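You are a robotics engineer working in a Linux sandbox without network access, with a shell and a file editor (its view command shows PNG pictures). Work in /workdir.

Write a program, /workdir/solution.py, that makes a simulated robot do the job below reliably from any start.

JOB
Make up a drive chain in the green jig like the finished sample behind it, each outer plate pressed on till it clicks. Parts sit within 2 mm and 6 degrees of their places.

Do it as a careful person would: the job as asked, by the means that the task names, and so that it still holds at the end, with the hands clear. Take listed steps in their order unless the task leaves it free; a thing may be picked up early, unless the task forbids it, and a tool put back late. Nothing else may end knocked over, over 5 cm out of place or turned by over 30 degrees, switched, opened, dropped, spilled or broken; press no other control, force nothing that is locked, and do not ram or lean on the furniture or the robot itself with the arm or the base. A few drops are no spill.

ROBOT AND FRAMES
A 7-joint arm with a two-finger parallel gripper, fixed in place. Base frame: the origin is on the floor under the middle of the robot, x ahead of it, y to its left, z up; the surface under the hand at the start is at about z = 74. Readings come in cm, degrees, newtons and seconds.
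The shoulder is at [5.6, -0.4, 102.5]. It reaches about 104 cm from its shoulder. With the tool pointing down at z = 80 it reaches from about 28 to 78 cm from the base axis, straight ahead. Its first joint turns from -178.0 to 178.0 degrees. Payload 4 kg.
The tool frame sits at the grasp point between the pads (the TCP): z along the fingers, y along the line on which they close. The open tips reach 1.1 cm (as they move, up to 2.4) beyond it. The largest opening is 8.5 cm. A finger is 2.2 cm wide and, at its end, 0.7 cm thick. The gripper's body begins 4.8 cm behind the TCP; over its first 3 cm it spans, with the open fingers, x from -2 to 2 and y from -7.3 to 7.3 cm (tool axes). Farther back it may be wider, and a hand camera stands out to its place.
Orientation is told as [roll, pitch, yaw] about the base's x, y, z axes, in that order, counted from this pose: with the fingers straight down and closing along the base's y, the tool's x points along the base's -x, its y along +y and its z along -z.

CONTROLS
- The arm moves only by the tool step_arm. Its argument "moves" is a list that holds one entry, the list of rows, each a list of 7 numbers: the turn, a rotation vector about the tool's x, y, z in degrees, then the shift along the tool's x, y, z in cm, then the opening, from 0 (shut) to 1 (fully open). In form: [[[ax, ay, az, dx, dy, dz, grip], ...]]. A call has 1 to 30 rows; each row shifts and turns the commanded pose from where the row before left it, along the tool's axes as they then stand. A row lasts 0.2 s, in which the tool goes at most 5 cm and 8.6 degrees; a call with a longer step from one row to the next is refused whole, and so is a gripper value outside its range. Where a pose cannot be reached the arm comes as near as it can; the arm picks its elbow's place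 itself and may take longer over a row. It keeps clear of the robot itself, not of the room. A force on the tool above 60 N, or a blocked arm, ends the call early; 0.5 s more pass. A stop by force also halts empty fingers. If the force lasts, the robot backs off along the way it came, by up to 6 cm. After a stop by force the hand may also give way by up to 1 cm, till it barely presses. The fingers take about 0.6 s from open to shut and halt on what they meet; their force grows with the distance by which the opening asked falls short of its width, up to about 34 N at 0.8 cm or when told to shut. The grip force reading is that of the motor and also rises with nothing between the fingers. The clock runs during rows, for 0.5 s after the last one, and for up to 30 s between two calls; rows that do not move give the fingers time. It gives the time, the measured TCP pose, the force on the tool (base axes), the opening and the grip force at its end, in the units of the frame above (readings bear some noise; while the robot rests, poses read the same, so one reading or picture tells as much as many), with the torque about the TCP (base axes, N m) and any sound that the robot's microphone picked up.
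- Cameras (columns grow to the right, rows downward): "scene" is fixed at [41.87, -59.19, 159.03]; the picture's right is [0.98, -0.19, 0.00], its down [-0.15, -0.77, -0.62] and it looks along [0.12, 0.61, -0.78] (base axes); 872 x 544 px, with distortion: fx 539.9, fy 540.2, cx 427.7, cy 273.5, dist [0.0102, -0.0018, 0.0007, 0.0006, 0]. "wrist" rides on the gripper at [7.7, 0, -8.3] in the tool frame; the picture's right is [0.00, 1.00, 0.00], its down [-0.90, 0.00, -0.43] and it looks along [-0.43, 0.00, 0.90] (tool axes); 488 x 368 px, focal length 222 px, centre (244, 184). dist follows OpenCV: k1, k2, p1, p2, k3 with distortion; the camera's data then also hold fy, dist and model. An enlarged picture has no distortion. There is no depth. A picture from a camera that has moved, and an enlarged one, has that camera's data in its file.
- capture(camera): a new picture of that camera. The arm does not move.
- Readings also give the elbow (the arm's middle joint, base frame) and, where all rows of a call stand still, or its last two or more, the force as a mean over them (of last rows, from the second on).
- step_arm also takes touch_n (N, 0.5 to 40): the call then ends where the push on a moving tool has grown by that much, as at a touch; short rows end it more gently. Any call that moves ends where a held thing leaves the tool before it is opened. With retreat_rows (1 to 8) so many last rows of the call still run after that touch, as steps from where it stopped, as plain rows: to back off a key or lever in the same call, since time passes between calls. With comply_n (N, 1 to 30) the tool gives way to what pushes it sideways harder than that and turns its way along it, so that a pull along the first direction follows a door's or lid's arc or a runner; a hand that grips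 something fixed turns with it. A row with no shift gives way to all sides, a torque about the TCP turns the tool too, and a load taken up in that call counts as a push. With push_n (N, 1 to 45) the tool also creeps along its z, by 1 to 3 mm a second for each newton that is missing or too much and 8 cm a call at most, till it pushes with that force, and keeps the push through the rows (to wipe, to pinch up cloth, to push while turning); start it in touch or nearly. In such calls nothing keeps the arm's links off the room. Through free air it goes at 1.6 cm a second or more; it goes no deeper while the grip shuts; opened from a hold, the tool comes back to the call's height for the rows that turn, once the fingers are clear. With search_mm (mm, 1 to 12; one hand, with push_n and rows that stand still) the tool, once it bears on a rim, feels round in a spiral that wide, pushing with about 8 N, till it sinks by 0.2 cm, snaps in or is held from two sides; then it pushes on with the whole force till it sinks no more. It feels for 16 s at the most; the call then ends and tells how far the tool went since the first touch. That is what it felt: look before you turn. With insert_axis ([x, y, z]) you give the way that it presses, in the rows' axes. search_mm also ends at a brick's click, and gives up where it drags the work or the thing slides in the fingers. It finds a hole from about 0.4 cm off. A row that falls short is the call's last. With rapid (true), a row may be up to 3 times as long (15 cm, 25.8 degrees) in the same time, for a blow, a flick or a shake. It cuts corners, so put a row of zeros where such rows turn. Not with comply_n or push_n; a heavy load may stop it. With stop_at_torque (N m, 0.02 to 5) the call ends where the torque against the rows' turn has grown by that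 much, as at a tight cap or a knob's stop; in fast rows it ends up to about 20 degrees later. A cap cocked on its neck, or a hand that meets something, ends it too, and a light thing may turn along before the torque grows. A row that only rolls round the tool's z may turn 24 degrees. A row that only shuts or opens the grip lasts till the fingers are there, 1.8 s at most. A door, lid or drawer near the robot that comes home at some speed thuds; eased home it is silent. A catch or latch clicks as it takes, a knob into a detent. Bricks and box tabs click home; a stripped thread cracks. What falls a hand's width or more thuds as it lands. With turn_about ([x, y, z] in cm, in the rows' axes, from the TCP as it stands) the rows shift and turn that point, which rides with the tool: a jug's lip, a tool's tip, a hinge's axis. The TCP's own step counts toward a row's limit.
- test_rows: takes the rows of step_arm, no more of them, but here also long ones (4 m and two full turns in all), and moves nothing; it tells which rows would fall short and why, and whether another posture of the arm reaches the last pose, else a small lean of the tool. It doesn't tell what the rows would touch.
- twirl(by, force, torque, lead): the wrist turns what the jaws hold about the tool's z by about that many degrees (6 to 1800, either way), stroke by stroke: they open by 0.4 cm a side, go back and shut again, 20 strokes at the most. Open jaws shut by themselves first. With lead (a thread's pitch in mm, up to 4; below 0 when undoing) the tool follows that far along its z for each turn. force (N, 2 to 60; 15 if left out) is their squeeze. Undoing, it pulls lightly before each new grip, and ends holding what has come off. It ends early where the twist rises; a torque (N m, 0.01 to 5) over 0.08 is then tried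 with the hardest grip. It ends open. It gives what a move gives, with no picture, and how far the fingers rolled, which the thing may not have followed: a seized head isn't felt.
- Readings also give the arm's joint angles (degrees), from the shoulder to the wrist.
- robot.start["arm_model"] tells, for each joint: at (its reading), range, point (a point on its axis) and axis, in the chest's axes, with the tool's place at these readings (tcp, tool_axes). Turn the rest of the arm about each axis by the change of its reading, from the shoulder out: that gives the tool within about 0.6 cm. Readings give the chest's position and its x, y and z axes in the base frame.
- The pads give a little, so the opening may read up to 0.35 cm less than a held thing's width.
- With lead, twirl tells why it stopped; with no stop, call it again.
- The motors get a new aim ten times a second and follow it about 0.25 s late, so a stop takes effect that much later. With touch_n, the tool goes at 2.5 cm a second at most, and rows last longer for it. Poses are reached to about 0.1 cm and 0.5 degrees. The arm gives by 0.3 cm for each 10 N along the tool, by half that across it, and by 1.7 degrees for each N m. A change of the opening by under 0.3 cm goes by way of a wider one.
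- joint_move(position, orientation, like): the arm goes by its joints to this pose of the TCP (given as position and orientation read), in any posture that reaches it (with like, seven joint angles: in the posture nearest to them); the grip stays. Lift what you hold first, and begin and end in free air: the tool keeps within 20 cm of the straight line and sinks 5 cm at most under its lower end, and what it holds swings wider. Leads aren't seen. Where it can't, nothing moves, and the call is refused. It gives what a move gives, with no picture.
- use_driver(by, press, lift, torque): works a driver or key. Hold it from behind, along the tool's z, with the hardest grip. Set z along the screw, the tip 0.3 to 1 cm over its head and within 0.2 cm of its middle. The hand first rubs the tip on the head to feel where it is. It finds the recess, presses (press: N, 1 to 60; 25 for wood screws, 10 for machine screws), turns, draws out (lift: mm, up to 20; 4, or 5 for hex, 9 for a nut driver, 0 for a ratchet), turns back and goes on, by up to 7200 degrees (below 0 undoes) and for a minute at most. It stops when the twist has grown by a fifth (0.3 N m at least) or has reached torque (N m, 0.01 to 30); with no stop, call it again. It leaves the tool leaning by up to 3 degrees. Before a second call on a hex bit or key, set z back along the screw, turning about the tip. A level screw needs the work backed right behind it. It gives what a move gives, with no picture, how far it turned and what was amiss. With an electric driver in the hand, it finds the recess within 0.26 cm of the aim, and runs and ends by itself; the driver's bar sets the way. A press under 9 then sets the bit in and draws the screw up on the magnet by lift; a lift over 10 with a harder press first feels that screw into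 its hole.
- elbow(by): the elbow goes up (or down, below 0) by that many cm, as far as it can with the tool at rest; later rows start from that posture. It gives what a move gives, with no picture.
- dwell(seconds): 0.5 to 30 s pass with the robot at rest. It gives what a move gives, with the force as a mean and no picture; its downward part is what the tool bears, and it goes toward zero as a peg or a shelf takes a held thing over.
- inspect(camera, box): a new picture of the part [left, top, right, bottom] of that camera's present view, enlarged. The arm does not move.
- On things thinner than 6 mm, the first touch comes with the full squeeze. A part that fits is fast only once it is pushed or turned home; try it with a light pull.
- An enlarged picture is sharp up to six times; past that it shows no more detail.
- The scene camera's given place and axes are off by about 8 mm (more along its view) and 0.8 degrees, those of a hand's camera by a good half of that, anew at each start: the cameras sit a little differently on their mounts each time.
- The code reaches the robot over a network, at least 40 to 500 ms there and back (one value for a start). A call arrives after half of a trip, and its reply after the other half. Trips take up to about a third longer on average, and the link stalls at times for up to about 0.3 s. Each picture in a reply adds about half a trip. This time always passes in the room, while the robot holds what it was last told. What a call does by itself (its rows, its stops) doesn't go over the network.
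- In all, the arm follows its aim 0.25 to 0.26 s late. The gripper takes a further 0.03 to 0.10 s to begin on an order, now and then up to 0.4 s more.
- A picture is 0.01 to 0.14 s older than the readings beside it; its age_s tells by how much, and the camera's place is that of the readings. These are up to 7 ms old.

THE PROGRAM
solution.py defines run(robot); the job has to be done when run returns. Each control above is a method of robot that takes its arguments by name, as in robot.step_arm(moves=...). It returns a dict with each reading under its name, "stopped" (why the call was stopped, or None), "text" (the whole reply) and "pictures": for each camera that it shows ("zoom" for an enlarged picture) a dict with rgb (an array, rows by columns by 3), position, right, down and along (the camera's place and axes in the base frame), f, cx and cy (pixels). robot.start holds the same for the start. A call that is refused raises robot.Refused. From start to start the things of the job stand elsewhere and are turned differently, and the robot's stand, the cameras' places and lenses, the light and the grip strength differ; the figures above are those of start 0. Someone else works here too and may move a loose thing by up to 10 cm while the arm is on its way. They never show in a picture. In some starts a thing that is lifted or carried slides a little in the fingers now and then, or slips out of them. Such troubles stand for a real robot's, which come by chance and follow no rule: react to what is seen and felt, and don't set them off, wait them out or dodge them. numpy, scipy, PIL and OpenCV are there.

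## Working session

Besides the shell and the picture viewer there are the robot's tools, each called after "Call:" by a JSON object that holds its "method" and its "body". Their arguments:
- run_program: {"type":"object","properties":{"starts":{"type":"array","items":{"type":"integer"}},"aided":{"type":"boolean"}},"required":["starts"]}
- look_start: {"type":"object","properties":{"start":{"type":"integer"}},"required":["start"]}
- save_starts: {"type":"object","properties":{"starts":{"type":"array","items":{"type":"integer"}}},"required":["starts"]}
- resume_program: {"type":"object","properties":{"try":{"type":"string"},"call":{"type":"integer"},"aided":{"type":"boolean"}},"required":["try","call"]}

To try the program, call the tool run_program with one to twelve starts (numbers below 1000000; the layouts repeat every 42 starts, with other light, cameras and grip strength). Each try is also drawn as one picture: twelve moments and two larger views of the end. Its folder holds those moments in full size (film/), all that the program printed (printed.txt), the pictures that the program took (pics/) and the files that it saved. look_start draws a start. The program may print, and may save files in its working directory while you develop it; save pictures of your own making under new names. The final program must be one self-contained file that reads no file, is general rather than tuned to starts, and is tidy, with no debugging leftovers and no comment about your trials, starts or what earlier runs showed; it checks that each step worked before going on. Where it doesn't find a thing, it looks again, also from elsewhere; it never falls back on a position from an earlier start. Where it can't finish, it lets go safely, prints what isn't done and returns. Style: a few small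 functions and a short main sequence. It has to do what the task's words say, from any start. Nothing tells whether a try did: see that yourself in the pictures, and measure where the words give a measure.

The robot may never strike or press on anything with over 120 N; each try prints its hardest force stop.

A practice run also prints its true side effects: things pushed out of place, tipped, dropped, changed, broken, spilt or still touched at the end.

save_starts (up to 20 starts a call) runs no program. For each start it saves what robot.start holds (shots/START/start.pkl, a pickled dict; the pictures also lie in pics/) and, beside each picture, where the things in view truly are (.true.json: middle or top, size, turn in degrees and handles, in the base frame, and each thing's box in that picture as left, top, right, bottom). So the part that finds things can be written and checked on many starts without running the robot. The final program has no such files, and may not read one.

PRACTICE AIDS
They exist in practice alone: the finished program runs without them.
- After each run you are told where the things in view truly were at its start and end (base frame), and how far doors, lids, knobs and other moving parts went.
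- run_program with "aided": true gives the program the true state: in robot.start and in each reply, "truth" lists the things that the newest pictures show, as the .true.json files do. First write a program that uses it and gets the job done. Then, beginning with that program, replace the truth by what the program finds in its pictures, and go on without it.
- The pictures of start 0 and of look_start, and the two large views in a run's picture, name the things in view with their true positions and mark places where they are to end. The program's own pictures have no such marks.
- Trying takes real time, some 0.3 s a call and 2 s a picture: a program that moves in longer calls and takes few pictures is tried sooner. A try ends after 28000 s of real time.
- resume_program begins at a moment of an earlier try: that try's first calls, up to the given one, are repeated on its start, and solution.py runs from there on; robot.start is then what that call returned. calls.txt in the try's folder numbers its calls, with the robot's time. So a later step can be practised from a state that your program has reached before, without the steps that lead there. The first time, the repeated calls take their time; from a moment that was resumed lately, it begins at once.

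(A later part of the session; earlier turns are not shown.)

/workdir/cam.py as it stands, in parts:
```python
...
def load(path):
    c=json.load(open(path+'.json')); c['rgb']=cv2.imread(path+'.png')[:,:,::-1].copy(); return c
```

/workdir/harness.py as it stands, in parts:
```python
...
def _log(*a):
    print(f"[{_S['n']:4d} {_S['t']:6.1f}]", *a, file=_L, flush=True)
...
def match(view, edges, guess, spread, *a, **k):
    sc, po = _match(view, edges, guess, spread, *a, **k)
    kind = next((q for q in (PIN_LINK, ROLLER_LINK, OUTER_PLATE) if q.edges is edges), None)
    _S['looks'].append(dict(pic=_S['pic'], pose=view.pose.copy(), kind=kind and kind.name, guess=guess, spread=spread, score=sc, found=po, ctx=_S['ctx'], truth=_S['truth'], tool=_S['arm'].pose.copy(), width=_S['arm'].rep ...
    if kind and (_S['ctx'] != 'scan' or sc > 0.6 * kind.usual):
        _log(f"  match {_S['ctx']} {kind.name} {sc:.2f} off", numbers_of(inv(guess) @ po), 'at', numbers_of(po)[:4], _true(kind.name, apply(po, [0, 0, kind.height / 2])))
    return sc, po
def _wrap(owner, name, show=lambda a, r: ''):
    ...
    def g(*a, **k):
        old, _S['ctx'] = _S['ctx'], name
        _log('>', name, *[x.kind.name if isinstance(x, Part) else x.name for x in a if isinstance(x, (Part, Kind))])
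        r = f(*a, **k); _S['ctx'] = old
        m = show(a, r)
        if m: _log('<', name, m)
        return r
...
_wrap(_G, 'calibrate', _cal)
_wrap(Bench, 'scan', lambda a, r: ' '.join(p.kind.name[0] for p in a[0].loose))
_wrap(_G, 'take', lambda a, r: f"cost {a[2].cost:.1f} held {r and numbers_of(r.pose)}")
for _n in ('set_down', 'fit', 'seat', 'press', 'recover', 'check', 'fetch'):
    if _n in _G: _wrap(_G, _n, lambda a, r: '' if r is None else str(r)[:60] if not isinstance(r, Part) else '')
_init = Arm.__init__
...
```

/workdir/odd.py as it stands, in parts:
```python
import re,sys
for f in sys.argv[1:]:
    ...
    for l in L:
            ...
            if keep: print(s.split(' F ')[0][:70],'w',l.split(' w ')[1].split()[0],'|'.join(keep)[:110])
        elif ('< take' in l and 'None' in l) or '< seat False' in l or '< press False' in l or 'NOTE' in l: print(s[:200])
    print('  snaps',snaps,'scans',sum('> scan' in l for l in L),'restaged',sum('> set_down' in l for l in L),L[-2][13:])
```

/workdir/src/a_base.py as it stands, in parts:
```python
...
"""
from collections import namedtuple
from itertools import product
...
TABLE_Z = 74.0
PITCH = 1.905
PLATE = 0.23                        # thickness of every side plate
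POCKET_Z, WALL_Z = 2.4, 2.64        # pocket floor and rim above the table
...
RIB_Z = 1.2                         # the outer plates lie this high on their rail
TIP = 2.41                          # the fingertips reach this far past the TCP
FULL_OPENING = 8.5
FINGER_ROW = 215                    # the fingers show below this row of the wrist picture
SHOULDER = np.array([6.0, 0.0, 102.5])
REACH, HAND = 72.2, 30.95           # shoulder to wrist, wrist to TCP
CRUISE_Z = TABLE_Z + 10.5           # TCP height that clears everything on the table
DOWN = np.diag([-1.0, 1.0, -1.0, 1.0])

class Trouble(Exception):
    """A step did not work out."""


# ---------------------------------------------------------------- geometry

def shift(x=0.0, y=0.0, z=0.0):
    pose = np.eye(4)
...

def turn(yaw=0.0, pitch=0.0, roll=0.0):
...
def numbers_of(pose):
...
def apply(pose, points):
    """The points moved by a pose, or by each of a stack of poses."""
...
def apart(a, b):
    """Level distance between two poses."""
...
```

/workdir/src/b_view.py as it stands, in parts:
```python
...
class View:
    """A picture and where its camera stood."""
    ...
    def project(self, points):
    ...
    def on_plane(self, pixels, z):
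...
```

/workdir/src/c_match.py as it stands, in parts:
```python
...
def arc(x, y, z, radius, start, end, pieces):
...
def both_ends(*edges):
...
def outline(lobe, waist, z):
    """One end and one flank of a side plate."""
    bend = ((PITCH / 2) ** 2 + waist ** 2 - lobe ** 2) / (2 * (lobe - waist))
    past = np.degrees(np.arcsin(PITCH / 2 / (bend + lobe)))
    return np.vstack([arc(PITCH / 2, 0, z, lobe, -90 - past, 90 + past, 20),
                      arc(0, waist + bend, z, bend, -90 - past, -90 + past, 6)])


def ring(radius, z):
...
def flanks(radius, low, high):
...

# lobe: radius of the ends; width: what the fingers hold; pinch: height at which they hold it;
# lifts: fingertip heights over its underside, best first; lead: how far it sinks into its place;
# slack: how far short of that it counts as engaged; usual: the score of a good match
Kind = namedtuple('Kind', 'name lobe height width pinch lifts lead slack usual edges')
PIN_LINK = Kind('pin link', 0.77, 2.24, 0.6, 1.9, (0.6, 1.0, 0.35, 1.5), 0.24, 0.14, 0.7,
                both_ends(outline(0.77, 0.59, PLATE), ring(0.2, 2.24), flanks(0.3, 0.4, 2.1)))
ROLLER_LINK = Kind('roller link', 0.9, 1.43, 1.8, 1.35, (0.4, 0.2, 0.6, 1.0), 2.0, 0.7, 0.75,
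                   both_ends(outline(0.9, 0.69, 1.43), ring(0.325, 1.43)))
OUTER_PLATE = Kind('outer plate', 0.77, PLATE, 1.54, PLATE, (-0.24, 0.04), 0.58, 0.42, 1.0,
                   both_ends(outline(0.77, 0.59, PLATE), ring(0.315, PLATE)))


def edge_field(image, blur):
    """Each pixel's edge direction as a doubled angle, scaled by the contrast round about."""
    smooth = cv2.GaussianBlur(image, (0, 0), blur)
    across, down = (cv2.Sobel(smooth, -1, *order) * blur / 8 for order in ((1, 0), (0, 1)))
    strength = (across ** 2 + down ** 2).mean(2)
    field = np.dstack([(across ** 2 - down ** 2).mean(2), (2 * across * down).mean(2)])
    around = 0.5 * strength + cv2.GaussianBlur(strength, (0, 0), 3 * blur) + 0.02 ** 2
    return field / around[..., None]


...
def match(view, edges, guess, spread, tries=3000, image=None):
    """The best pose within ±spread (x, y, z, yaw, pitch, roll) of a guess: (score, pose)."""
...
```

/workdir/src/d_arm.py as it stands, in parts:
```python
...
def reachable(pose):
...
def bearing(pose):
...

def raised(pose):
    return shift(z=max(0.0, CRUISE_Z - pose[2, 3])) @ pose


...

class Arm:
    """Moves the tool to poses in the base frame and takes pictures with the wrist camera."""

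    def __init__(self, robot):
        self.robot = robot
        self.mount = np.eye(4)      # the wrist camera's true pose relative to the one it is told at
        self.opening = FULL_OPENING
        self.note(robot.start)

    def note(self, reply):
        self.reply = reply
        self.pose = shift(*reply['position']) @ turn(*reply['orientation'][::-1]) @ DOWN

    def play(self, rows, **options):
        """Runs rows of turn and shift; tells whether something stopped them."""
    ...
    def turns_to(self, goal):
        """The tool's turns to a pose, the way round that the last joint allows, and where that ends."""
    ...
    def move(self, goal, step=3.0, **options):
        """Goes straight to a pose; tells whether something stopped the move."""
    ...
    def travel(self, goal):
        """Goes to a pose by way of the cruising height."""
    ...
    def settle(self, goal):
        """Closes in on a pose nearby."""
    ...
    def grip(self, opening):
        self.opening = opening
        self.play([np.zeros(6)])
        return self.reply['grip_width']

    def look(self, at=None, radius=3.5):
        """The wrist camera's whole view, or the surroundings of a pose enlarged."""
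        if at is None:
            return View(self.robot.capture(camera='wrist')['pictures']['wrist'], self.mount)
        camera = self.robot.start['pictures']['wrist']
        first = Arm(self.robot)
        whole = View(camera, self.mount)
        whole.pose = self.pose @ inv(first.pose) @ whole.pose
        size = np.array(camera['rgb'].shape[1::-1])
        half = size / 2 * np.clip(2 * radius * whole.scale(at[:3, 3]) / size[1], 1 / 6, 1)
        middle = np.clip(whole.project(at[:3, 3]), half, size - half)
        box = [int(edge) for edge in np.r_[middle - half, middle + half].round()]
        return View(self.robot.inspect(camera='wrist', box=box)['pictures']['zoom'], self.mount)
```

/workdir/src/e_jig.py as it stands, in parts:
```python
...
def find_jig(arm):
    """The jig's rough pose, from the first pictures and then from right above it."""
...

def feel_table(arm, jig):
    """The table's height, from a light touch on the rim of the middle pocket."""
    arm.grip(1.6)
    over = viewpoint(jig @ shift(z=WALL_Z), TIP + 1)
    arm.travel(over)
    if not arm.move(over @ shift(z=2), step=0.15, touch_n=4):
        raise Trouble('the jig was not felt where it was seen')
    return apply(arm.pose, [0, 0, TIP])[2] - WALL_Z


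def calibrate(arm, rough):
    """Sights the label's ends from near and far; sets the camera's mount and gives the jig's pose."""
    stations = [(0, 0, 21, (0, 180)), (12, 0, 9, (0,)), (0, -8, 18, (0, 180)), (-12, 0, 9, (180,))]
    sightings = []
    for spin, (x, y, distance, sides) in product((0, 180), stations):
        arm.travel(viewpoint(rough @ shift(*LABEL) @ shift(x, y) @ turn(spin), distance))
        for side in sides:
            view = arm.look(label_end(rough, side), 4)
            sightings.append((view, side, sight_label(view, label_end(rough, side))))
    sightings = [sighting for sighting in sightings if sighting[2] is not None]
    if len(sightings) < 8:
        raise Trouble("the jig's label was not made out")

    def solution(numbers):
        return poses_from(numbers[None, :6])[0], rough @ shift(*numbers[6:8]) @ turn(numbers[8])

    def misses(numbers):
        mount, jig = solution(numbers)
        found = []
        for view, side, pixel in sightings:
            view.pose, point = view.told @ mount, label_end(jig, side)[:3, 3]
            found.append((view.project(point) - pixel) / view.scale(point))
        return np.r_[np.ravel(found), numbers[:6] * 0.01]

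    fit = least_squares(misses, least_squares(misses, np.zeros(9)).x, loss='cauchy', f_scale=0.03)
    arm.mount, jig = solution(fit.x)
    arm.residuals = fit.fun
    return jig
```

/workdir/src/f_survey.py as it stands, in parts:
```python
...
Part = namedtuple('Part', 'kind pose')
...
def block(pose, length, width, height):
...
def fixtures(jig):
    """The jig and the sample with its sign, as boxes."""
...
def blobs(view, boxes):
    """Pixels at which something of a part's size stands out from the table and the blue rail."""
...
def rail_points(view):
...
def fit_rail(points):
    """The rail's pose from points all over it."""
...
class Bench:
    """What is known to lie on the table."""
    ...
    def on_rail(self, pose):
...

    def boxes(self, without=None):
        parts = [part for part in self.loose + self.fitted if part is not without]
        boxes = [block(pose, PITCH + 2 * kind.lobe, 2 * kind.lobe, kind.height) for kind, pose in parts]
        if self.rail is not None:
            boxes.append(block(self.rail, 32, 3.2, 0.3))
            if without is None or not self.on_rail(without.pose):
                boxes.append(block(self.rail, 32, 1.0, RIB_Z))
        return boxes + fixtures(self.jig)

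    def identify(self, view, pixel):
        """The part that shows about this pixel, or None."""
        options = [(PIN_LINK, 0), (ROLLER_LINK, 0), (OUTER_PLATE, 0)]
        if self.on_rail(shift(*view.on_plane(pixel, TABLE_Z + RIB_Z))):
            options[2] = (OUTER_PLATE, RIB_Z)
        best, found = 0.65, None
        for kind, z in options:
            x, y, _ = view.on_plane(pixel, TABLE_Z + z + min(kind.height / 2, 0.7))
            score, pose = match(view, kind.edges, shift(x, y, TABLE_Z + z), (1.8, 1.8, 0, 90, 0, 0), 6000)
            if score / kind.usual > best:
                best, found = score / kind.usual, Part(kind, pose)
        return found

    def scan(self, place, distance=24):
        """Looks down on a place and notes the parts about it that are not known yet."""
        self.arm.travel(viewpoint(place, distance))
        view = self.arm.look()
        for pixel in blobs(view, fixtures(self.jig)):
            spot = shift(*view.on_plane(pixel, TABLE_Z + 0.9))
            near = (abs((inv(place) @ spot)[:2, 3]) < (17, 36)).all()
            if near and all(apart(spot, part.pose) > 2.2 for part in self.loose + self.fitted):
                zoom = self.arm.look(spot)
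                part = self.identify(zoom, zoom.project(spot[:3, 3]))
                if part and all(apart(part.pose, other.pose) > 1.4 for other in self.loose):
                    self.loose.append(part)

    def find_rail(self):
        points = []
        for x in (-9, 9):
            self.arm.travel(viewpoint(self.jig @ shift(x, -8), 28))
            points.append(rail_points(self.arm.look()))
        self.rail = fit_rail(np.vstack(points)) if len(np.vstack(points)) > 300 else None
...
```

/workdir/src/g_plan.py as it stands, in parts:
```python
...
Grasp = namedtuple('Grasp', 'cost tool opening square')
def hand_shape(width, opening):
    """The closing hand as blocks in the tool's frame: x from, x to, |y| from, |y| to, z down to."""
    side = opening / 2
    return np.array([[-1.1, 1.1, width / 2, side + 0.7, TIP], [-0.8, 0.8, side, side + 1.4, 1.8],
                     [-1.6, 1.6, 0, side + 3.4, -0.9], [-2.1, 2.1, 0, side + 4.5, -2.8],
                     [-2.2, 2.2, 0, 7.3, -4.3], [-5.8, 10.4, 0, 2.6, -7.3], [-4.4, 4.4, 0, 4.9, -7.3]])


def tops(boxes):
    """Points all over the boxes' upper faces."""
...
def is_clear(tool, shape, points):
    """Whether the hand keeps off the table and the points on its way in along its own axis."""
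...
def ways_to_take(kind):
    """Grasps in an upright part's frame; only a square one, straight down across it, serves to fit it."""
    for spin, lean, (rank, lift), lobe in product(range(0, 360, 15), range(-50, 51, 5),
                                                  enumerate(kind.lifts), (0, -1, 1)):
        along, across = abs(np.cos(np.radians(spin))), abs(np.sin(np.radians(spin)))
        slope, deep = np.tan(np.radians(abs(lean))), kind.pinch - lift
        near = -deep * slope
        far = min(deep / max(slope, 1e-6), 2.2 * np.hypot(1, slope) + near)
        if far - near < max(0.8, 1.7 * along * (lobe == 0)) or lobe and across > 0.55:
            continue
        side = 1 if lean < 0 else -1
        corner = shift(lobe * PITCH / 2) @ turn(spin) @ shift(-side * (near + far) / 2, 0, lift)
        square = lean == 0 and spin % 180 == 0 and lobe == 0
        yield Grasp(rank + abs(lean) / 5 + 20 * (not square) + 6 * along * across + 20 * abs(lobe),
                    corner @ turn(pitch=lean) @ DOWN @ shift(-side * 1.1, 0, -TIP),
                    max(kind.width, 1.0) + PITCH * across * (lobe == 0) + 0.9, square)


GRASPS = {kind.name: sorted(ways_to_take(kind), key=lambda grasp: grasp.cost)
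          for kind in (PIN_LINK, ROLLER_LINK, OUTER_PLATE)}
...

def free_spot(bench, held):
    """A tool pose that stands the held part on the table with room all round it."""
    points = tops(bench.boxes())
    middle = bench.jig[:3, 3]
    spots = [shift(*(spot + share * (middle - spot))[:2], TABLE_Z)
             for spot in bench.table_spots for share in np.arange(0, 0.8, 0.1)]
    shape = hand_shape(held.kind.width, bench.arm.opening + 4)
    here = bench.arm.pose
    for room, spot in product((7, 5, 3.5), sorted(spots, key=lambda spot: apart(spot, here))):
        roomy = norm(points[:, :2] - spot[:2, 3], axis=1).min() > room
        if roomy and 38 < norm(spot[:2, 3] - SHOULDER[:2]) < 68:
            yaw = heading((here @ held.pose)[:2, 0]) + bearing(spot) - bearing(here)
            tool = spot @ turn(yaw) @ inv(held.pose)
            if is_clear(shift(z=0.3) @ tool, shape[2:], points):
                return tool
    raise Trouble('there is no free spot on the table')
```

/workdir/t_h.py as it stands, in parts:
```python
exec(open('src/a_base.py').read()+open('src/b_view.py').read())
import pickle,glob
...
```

```bash
cd /workdir && cp -r src src_v1 && python3 - <<'EOF'
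import re
def sub(f,a,b):
    s=open(f).read(); assert a in s,(f,a); open(f,'w').write(s.replace(a,b))
sub('src/a_base.py','REACH, HAND = 72.2, 30.95 ','REACH, HAND = 72.4, 30.95 ')
sub('src/a_base.py','''class Trouble(Exception):
    """A step did not work out."""
''','''class Trouble(Exception):
    """The job cannot go on."""


class Mishap(Exception):
    """A step failed in a way that another try may mend."""
''')
sub('src/a_base.py','FULL_OPENING = 8.5\n','FULL_OPENING, EMPTY = 8.5, 0.3       # shut to less than EMPTY, the fingers hold nothing\n')
s=open('src/c_match.py').read()
a=s.index('# lobe: radius'); b=s.index('def edge_field')
s=s[:a]+'''# lobe: radius of the ends; width: what the fingers hold; pinch: height at which they hold it;
# lifts: fingertip heights over its underside, best first; lead: how far it sinks into its place;
# slack: how far short of that it counts as engaged; usual: the score of a good match;
# rim, marks: its outline and its other edges
Kind = namedtuple('Kind', 'name lobe height width pinch lifts lead slack usual rim marks')
PIN_LINK = Kind('pin link', 0.77, 2.24, 0.6, 1.9, (0.6, 1.0, 0.35, 1.5), 0.24, 0.14, 0.72,
                outline(0.77, 0.59, PLATE), both_ends(ring(0.2, 2.24), flanks(0.3, 0.4, 2.1)))
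ROLLER_LINK = Kind('roller link', 0.9, 1.43, 1.8, 1.35, (0.4, 0.2, 0.6, 1.0), 2.0, 0.5, 0.85,
                   outline(0.9, 0.69, 1.43), both_ends(ring(0.325, 1.43)))
OUTER_PLATE = Kind('outer plate', 0.77, PLATE, 1.54, PLATE, (-0.24, 0.04), 0.58, 0.42, 1.13,
                   outline(0.77, 0.59, PLATE), both_ends(ring(0.315, PLATE)))


'''+s[b:]
s=s.replace('''    """One end and one flank of a side plate."""''','''    """The edge of a side plate."""''')
s=s.replace('''    return np.vstack([arc(PITCH / 2, 0, z, lobe, -90 - past, 90 + past, 20),
                      arc(0, waist + bend, z, bend, -90 - past, -90 + past, 6)])''','''    return both_ends(arc(PITCH / 2, 0, z, lobe, -90 - past, 90 + past, 20),
                     arc(0, waist + bend, z, bend, -90 - past, -90 + past, 6))''')
s+='''

def recognise(view, kind, guess, spread):
    """How like a part of this kind the picture is near the guess (1 is a good match), and its pose."""
    score, pose = match(view, np.vstack([kind.rim, kind.marks]), guess, spread, 6000)
    return score / kind.usual, pose
'''
open('src/c_match.py','w').write(s)

s=open('src/d_arm.py').read()
a=s.index('def raised'); b=s.index('class Arm')
s=s[:a]+'''def within_reach(pose, ahead=0.0):
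    """The tool pose leant outward as far as the arm needs, about a point so far ahead of the TCP."""
    pivot = shift(*apply(pose, [0, 0, ahead]))
    pivot = pivot @ turn(bearing(pivot))
    leant = (pivot @ turn(pitch=-lean) @ inv(pivot) @ pose for lean in range(60))
    return next(filter(reachable, leant), pose)


def raised(pose):
    return within_reach(shift(z=max(0.0, CRUISE_Z - pose[2, 3])) @ pose)


def viewpoint(target, distance):
    return within_reach(target @ DOWN @ shift(z=-distance), distance)


'''+s[b:]
s=s.replace('''        self.note(robot.start)

    def note(self, reply):
        self.reply = reply
''','''        self.clicks = 0
        self.note(robot.start)
        self.first_pose = self.pose

    def note(self, reply):
        self.reply = reply
        self.clicks += 'snap' in reply['text']
''')
s=s.replace('''        first = Arm(self.robot)
        whole = View(camera, self.mount)
        whole.pose = self.pose @ inv(first.pose) @ whole.pose''','''        whole = View(camera, self.mount)
        whole.pose = self.pose @ inv(self.first_pose) @ whole.pose''')
s=s.replace('''        self.play([np.zeros(6)])
        return self.reply['grip_width']
''','''        self.play([np.zeros(6)])

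    def holds(self):
        return self.opening == 0 and self.reply['grip_width'] > EMPTY
''')
open('src/d_arm.py','w').write(s)

s=open('src/e_jig.py').read()
a=s.index('def feel_table'); b=s.index('def calibrate')
s=(s[:a]+s[b:]).replace("    arm.residuals = fit.fun\n","")
open('src/e_jig.py','w').write(s)

s=open('src/f_survey.py').read()
a=s.index('    def boxes'); 
s=s[:a]+'''    def boxes(self, without=None):
        """All that is in the way; a plate that is to be taken shows best where the rail's rib runs."""
        boxes = fixtures(self.jig)
        for kind, pose in (part for part in self.loose + self.fitted if part is not without):
            boxes += [block(pose, PITCH + 2 * kind.lobe, 2 * kind.lobe, PLATE),
                      block(pose, PITCH + kind.width, kind.width, kind.height)]
        if self.rail is not None:
            on_rib = without and abs(without.pose[2, 3] - TABLE_Z - RIB_Z) < 0.05
            rib = without.pose @ shift(z=-RIB_Z) if on_rib else self.rail
            boxes += [block(self.rail, 32, 3.2, 0.3), block(rib, 32, 1.0, RIB_Z)]
        return boxes

    def identify(self, view, pixel):
        """The part that shows about this pixel, or None."""
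        options = [(PIN_LINK, 0), (ROLLER_LINK, 0), (OUTER_PLATE, 0)]
        if self.on_rail(shift(*view.on_plane(pixel, TABLE_Z + RIB_Z))):
            options[2] = (OUTER_PLATE, RIB_Z)
        best, found = 0.65, None
        for kind, z in options:
            x, y, _ = view.on_plane(pixel, TABLE_Z + z + min(kind.height / 2, 0.7))
            likeness, pose = recognise(view, kind, shift(x, y, TABLE_Z + z), (1.8, 1.8, 0, 90, 0, 0))
            if likeness > best:
                best, found = likeness, Part(kind, pose)
        return found

    def scan(self, x, y, spin=0):
        """Looks down on a place in the jig's frame and notes the parts about it that are new."""
        place = self.jig @ shift(x, y) @ turn(spin)
        self.arm.travel(viewpoint(place, 24))
        self.arm.grip(FULL_OPENING)
        view = self.arm.look()
        for pixel in blobs(view, fixtures(self.jig)):
            spot = shift(*view.on_plane(pixel, TABLE_Z + 0.9))
            near = (abs((inv(place) @ spot)[:2, 3]) < (17, 36)).all()
            if near and all(apart(spot, part.pose) > 2.2 for part in self.loose + self.fitted):
                zoom = self.arm.look(spot)
                part = self.identify(zoom, zoom.project(spot[:3, 3]))
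                if part and all(apart(part.pose, other.pose) > 1.4 for other in self.loose):
                    self.loose.append(part)
                    self.table_spots.append(part.pose[:3, 3])

    def start_over(self):
        """Forgets the loose parts and finds the rail anew."""
        points = []
        for x in (-9, 9):
            self.arm.travel(viewpoint(self.jig @ shift(x, -8), 28))
            self.arm.grip(FULL_OPENING)
            points.append(rail_points(self.arm.look()))
        self.rail = fit_rail(np.vstack(points)) if len(np.vstack(points)) > 300 else None
        self.loose = []
'''
open('src/f_survey.py','w').write(s)

s=open('src/g_plan.py').read()
s=s.replace('''                     [-1.6, 1.6, 0, side + 3.4, -0.9], [-2.1, 2.1, 0, side + 4.5, -2.8],
                     [-2.2, 2.2, 0, 7.3, -4.3], [-5.8, 10.4, 0, 2.6, -7.3], [-4.4, 4.4, 0, 4.9, -7.3]])''','''                     [-1.6, 1.6, 0, side + 2.5, -0.9], [-1.6, 1.6, 0, side + 3.4, -1.5],
                     [-2.1, 2.1, 0, side + 4.5, -2.8], [-2.2, 2.2, 0, 7.3, -4.3],
                     [-5.8, 10.4, 0, 2.6, -7.3], [-4.4, 4.4, 0, 4.9, -7.3]])''')
s=s.replace('''only a square one, straight down across it, serves to fit it''','''only a square one, from above across it, serves to fit it''')
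s=s.replace('''        square = lean == 0 and spin % 180 == 0 and lobe == 0
        yield Grasp(rank + abs(lean) / 5 + 20 * (not square) + 6 * along * across + 20 * abs(lobe),''','''        square = abs(lean) <= 10 and spin % 180 == 0 and lobe == 0
        yield Grasp(rank + abs(lean) / 4 + 6 * along * across + 20 * abs(lobe),''')
a=s.index('GRASPS = '); b=s.index('def free_spot')
s=s[:a]+'''GRASPS = {kind.name: list(ways_to_take(kind)) for kind in (PIN_LINK, ROLLER_LINK, OUTER_PLATE)}


def home_of(arm, slot, tool):
    """The tool's pose when the part that it holds sits in its place; None if out of reach."""
    ways = (slot.pose @ turn(spin) @ tool for spin in (0, 180))
    ways = [way for way in ways if reachable(shift(z=slot.kind.lead) @ way)]
    return min(ways, key=lambda way: abs(arm.turns_to(way)[1]), default=None)


def plan_grasp(bench, part, slot):
    """The easiest grasp that the hand has room for, or None."""
    points = tops(bench.boxes(without=part))
    points = points[norm(points - part.pose[:3, 3], axis=1) < 20]
    options = []
    for grasp in GRASPS[part.kind.name]:
        wrist = abs(bench.arm.turns_to(part.pose @ grasp.tool)[1])
        square = grasp.square and home_of(bench.arm, slot, shift(z=0.6) @ grasp.tool) is not None
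        if wrist < 155:
            options.append(grasp._replace(cost=grasp.cost + 20 * (not square) + wrist / 180, square=square))
    for grasp in sorted(options, key=lambda grasp: grasp.cost):
        if is_clear(part.pose @ grasp.tool, hand_shape(part.kind.width, grasp.opening), points):
            return grasp
    return None


'''+s[b:]
s=s.replace("shape[2:]","shape[2:]")
open('src/g_plan.py','w').write(s)
EOF
cat > src/h_work.py <<'EOF'

# ---------------------------------------------------------------- handling

NEAR_PLACES = [(x, -2, 0) for x in (-11, 11, 33, -33)]
FAR_PLACES = [(x, -14, 180) for x in (-40, -14, 14, 40)] + [(x, 23, 180) for x in (40, 14, -14, -40)]


def choose(bench, slot):
    """The part nearest to a place that the hand can get at, and its grasp; looks round if need be."""
    for places in [[], NEAR_PLACES] + [[place] for place in FAR_PLACES]:
        if places is NEAR_PLACES:
            bench.start_over()
        for place in places:
            bench.scan(*place)
        parts = [part for part in bench.loose if part.kind is slot.kind]
        for part in sorted(parts, key=lambda part: apart(part.pose, slot.pose)):
            grasp = plan_grasp(bench, part, slot)
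            if grasp:
                return part, grasp
    raise Trouble(f'no {slot.kind.name} was found that the hand can get at')


def take(bench, part, grasp):
    """Looks closely at a part and lifts it; gives it in the tool's frame."""
    arm, kind = bench.arm, part.kind
    bench.loose = [other for other in bench.loose if other is not part]
    tool = part.pose @ grasp.tool
    arm.travel(tool @ shift(z=-min(8, (CRUISE_Z - tool[2, 3]) / -tool[2, 2])))
    arm.grip(grasp.opening)
    view = arm.look(part.pose @ shift(z=kind.height / 2))
    likeness, pose = recognise(view, kind, part.pose, (1.0, 1.0, 0, 20, 0, 0))
    if likeness < 0.65:
        raise Mishap(f'the {kind.name} is not where it was seen')
    tool = pose @ grasp.tool
    arm.move(tool @ shift(z=-2.6))
    arm.settle(tool @ shift(z=-2.6))
    if arm.move(tool, step=0.5, touch_n=6) and arm.pose[2, 3] > tool[2, 3] + 0.3:
        arm.move(arm.pose @ shift(z=-3))
        raise Mishap(f'the fingers met something on their way to the {kind.name}')
    arm.settle(tool)
    held = inv(arm.pose) @ pose
    if grasp.square:
        held[:3, :3], held[1, 3] = grasp.tool[:3, :3].T, 0
    arm.grip(0)
    if not arm.holds():
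        release(arm)
        raise Mishap(f'the fingers shut beside the {kind.name}')
    arm.move(shift(z=1) @ arm.pose, step=0.5)
    arm.move(arm.pose @ shift(z=-2.5))
    return Part(kind, held)


def carry(arm, goal):
    if arm.holds():
        arm.travel(goal)
    if not arm.holds():
        raise Mishap('a part slipped out of the fingers')
    if norm(arm.pose[:3, 3] - goal[:3, 3]) > 1:
        raise Trouble('the arm could not get to where it was sent')


def release(arm):
    arm.grip(arm.reply['grip_width'] + 0.9)
    arm.move(arm.pose @ shift(z=-3), step=1.5)


def set_down(bench, held):
    """Stands the held part on a free spot near the robot."""
    tool = free_spot(bench, held)
    carry(bench.arm, shift(z=1) @ tool)
    bench.arm.move(shift(z=-0.5) @ tool, step=0.2, touch_n=3)
    release(bench.arm)


def seat(arm, held, slot):
    """Lowers the held part into its place, feeling for it if it catches; tells whether it went in."""
    kind, home = slot.kind, home_of(arm, slot, inv(held.pose))
    hover = shift(z=kind.lead + 0.6) @ home
    carry(arm, hover)
    arm.settle(hover)
    arm.move(shift(z=-0.3) @ home, step=0.2, touch_n=4, comply_n=2)
    if arm.holds() and arm.pose[2, 3] > home[2, 3] + kind.slack:
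        arm.play([np.zeros(6)] * 8, push_n=8, search_mm=3, insert_axis=list(-arm.pose[2, :3]))
    if arm.pose[2, 3] > home[2, 3] + kind.slack + 0.4:
        arm.move(shift(z=4) @ arm.pose, step=1.0)
        return False
    release(arm)
    return True


def sits(arm, slot):
    """Whether the part shows in its place, from where the hand is or from the other side."""
    for other_side in (False, True):
        if other_side:
            arm.travel(within_reach(raised(arm.pose) @ turn(180)))
        view = arm.look(slot.pose @ shift(z=slot.kind.height / 2))
        if match(view, slot.kind.rim, slot.pose, (0.18, 0.18, 0, 5, 0, 0), 600)[0] > 0.5:
            return True
    return False


def press(arm, slot):
    """Presses an outer plate on till it clicks, with the fingertips on either side of its pins."""
    ways = [within_reach(slot.pose @ shift(z=PLATE) @ turn(spin) @ DOWN @ shift(z=-TIP), TIP) for spin in (0, 180)]
    home, clicks = min(ways, key=lambda way: abs(arm.turns_to(way)[1])), arm.clicks
    arm.grip(0.85)
    arm.move(shift(z=1) @ home)
    arm.settle(shift(z=1) @ home)
    arm.move(shift(z=-0.3) @ home, step=0.2, touch_n=4, comply_n=2)
    for force in (15, 30, 45):
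        if arm.clicks == clicks:
            arm.play([np.zeros(6)] * 4, push_n=force, comply_n=2)
    arm.move(shift(z=4) @ arm.pose, step=1.5)
    if arm.clicks == clicks:
        raise Trouble('an outer plate did not click')


def try_fitting(bench, slot):
    """One go at bringing a part into its place; tells whether it is there now."""
    arm, clicks = bench.arm, bench.arm.clicks
    part, grasp = choose(bench, slot)
    held = take(bench, part, grasp)
    if not (grasp.square and seat(arm, held, slot)):
        set_down(bench, held)
        return False
    if arm.clicks > clicks:
        return True
    if not sits(arm, slot):
        bench.loose.append(Part(slot.kind, slot.pose @ shift(z=slot.kind.slack)))
        raise Mishap(f'the {slot.kind.name} does not sit in its place')
    if slot.kind is OUTER_PLATE:
        press(arm, slot)
    return True


def fit(bench, slot):
    """Fits a part; after a mishap it looks for the part where the hand is and tries again."""
    for _ in range(10):
        try:
            if try_fitting(bench, slot):
                bench.fitted.append(slot)
                return
        except Mishap as mishap:
            print('Trying again:', mishap)
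        bench.scan(*apply(inv(bench.jig) @ bench.arm.pose, [0, 0, TIP])[:2])
    raise Trouble(f'a {slot.kind.name} could not be fitted')


def slots(jig):
    """Every part's place, in the order of assembly."""
    layers = ((PIN_LINK, 4, POCKET_Z), (ROLLER_LINK, 5, WALL_Z), (OUTER_PLATE, 4, WALL_Z + ROLLER_LINK.height))
    return [Part(kind, jig @ shift(k * PITCH, 0, z)) for kind, end, z in layers for k in range(-end, end + 1, 2)]


def withdraw(arm):
    """Puts down whatever is still held and takes the hand clear."""
    if arm.holds():
        arm.move(shift(z=TABLE_Z + TIP - arm.pose[2, 3]) @ arm.pose, step=0.3, touch_n=3)
        release(arm)
    arm.travel(within_reach(shift(z=10) @ raised(arm.pose)))


def run(robot):
    arm, to_do = Arm(robot), slots(np.eye(4))
    try:
        bench = Bench(arm, calibrate(arm, find_jig(arm)))
        for slot in slots(bench.jig):
            fit(bench, slot)
            to_do.pop(0)
        print('The chain is made up.')
    except (Trouble, robot.Refused) as trouble:
        print(f'Stopped: {trouble}. Not fitted:', dict(Counter(slot.kind.name for slot in to_do)))
    withdraw(arm)
EOF
sed -i 's/^from collections import namedtuple/from collections import Counter, namedtuple/' src/a_base.py
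python3 - <<'EOF'
s=open('/workdir/harness.py').read()
s=s.replace("kind = next((q for q in (PIN_LINK, ROLLER_LINK, OUTER_PLATE) if q.edges is edges), None)","kind = next((q for q in (PIN_LINK, ROLLER_LINK, OUTER_PLATE) if q.rim is edges or (len(edges) == len(q.rim) + len(q.marks) and np.allclose(edges[-len(q.marks):], q.marks))), None)")
s=s.replace("""        r = f(*a, **k); _S['ctx'] = old
""","""        try: r = f(*a, **k)
        except (Mishap, Trouble) as e:
            if not getattr(e, 'told', 0): _log('NOTE', name, type(e).__name__, e); e.told = 1
            raise
        finally: _S['ctx'] = old
""")
s=s.replace("('set_down', 'fit', 'seat', 'press', 'recover', 'check', 'fetch')","('set_down', 'fit', 'seat', 'press', 'sits', 'choose', 'try_fitting')")
s=s.replace("'' if r is None else str(r)[:60] if not isinstance(r, Part) else ''","str(r) if isinstance(r, bool) else ''")
s=s.replace("""_wrap(Bench, 'scan', lambda a, r: ' '.join(p.kind.name[0] for p in a[0].loose))""","""def _odd():
    return ' '.join(f"NOTE odd {t['name']} {t['centre']} yaw {t['yaw']} tilt {t['tilt']}" for t in _S['truth'] or [] if t['tilt'] > 5 and t['tilt'] < 175)
_wrap(Bench, 'scan', lambda a, r: ' '.join(p.kind.name[0] for p in a[0].loose) + ' ' + _odd())""")
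open('/workdir/harness.py','w').write(s)
s=open('/workdir/odd.py').read()
s=s.replace("elif ('< take' in l and 'None' in l) or '< seat False' in l or '< press False' in l or 'NOTE' in l:","elif '< seat False' in l or '< sits False' in l or 'NOTE' in l:")
s=s.replace("'restaged',","'searches',sum('search_mm' in l for l in L),'restaged',")
open('/workdir/odd.py','w').write(s)
EOF
cat > t6.py <<'EOF'
from dev import *
J=pickle.load(open('jigs.pkl','rb'))
K={k.name:k for k in (PIN_LINK,ROLLER_LINK,OUTER_PLATE)}
class R: pass
for s in map(int,sys.argv[1:]):
    r=R(); r.start=pickle.load(open(f'shots/{s}/start.pkl','rb')); arm=Arm(r)
    x,y,_,yaw=numbers_of(J[s])[:4]
    j=shift(36.06,-54.45,74)@turn(-135) if s in (20,31) else shift(64 if x<66.6 else 69,round((y-2)/5)*5+2,74)@turn(-90)
    T={tuple(t['centre']):t for f in ('scene','wrist') for t in json.load(open(f'shots/{s}/pics/000_{f}.true.json'))['things'] if t['name'] in K}
    b=Bench(arm,j); b.loose=[Part(K[t['name']],shift(*t['centre'][:2],t['foot_top_z'][0])@turn(t['yaw'])) for t in T.values()]
    pl=[p for p in b.loose if p.kind is OUTER_PLATE]
    b.rail=shift(*np.mean([p.pose[:2,3] for p in pl],0),74)@turn(numbers_of(pl[0].pose)[3])
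    out=[]; t0=time.time()
    for slot in slots(j):
        parts=sorted([p for p in b.loose if p.kind is slot.kind],key=lambda p:apart(p.pose,slot.pose))
        g=None
        for p in parts:
            g=plan_grasp(b,p,slot)
            if g: break
        if g is None: out.append('NONE '+slot.kind.name[0]+str(len(parts)))
        else:
            b.loose=[q for q in b.loose if q is not p]
            if not g.square or g.cost>1: out.append(f'{p.kind.name[0]}{"s" if g.square else ""}{np.degrees(np.arccos(-g.tool[2,2])):.0f}c{g.cost:.0f}')
        b.fitted.append(slot)
    print(s,len(T),' '.join(out),f'{time.time()-t0:.0f}s',flush=True)
EOF
sh build.sh harness.py && (OMP_NUM_THREADS=1 timeout 560 python3 t6.py $(seq 0 2 39) > a.txt & OMP_NUM_THREADS=1 timeout 560 python3 t6.py $(seq 1 2 39) > b.txt; wait; cat a.txt b.txt | sort -n)
```

```text
864 solution.py
0 16 rs0c3 r15c24 11s
1 16  13s
2 16 ps5c1 ps0c1 ps5c1 r0c22 rs5c2 r20c25 os5c2 9s
3 16 r15c24 8s
4 16 rs0c3 9s
5 16 p10c23 rs5c2 9s
6 16 p5c22 p10c23 r30c28 13s
7 16 ps10c4 rs10c3 r25c26 11s
8 16 p15c24 ps10c3 r15c24 r25c26 10s
9 16 ps5c1 p20c25 rs0c3 r15c24 10s
10 16 ps10c3 rs0c3 r0c22 r20c28 14s
11 16 r25c26 12s
12 16 ps5c2 rs0c3 r30c28 13s
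13 16 r5c21 13s
14 16 rs10c3 11s
15 16 p20c25 rs0c3 r5c24 16s
16 16 p20c26 r10c23 r20c28 14s
17 16 ps5c2 p40c30 p10c23 rs10c3 16s
18 16 ps0c1 ps0c1 p15c24 14s
19 16 ps0c1 p15c24 r15c24 rs10c3 12s
20 16 ps0c1 ps5c3 rs10c3 r10c23 rs10c3 14s
21 16 ps0c1 p5c21 p25c26 rs0c3 rs5c1 13s
22 16 p20c25 p20c25 rs5c5 15s
23 16 rs10c3 14s
24 16 ps5c1 p25c27 rs0c3 10s
25 16 ps10c3 rs5c2 10s
26 16  9s
27 16 p15c24 rs0c3 10s
28 16 ps0c1 ps0c1 ps10c3 13s
29 16 p20c25 rs10c3 10s
30 16 p10c23 15s
31 16 p10c24 r25c26 r10c23 13s
32 16 ps0c1 p25c26 p5c21 16s
33 16 p5c21 rs0c3 r45c53 15s
34 16 p5c21 p15c24 p20c25 rs0c3 rs0c3 14s
35 16 p15c24 rs0c3 15s
36 16 ps0c1 rs0c3 r10c23 r20c25 15s
37 16 ps0c1 rs5c2 rs10c3 14s
38 16 ps5c1 ps5c1 p15c24 p10c23 rs0c3 15s
39 16 ps5c1 14s
```

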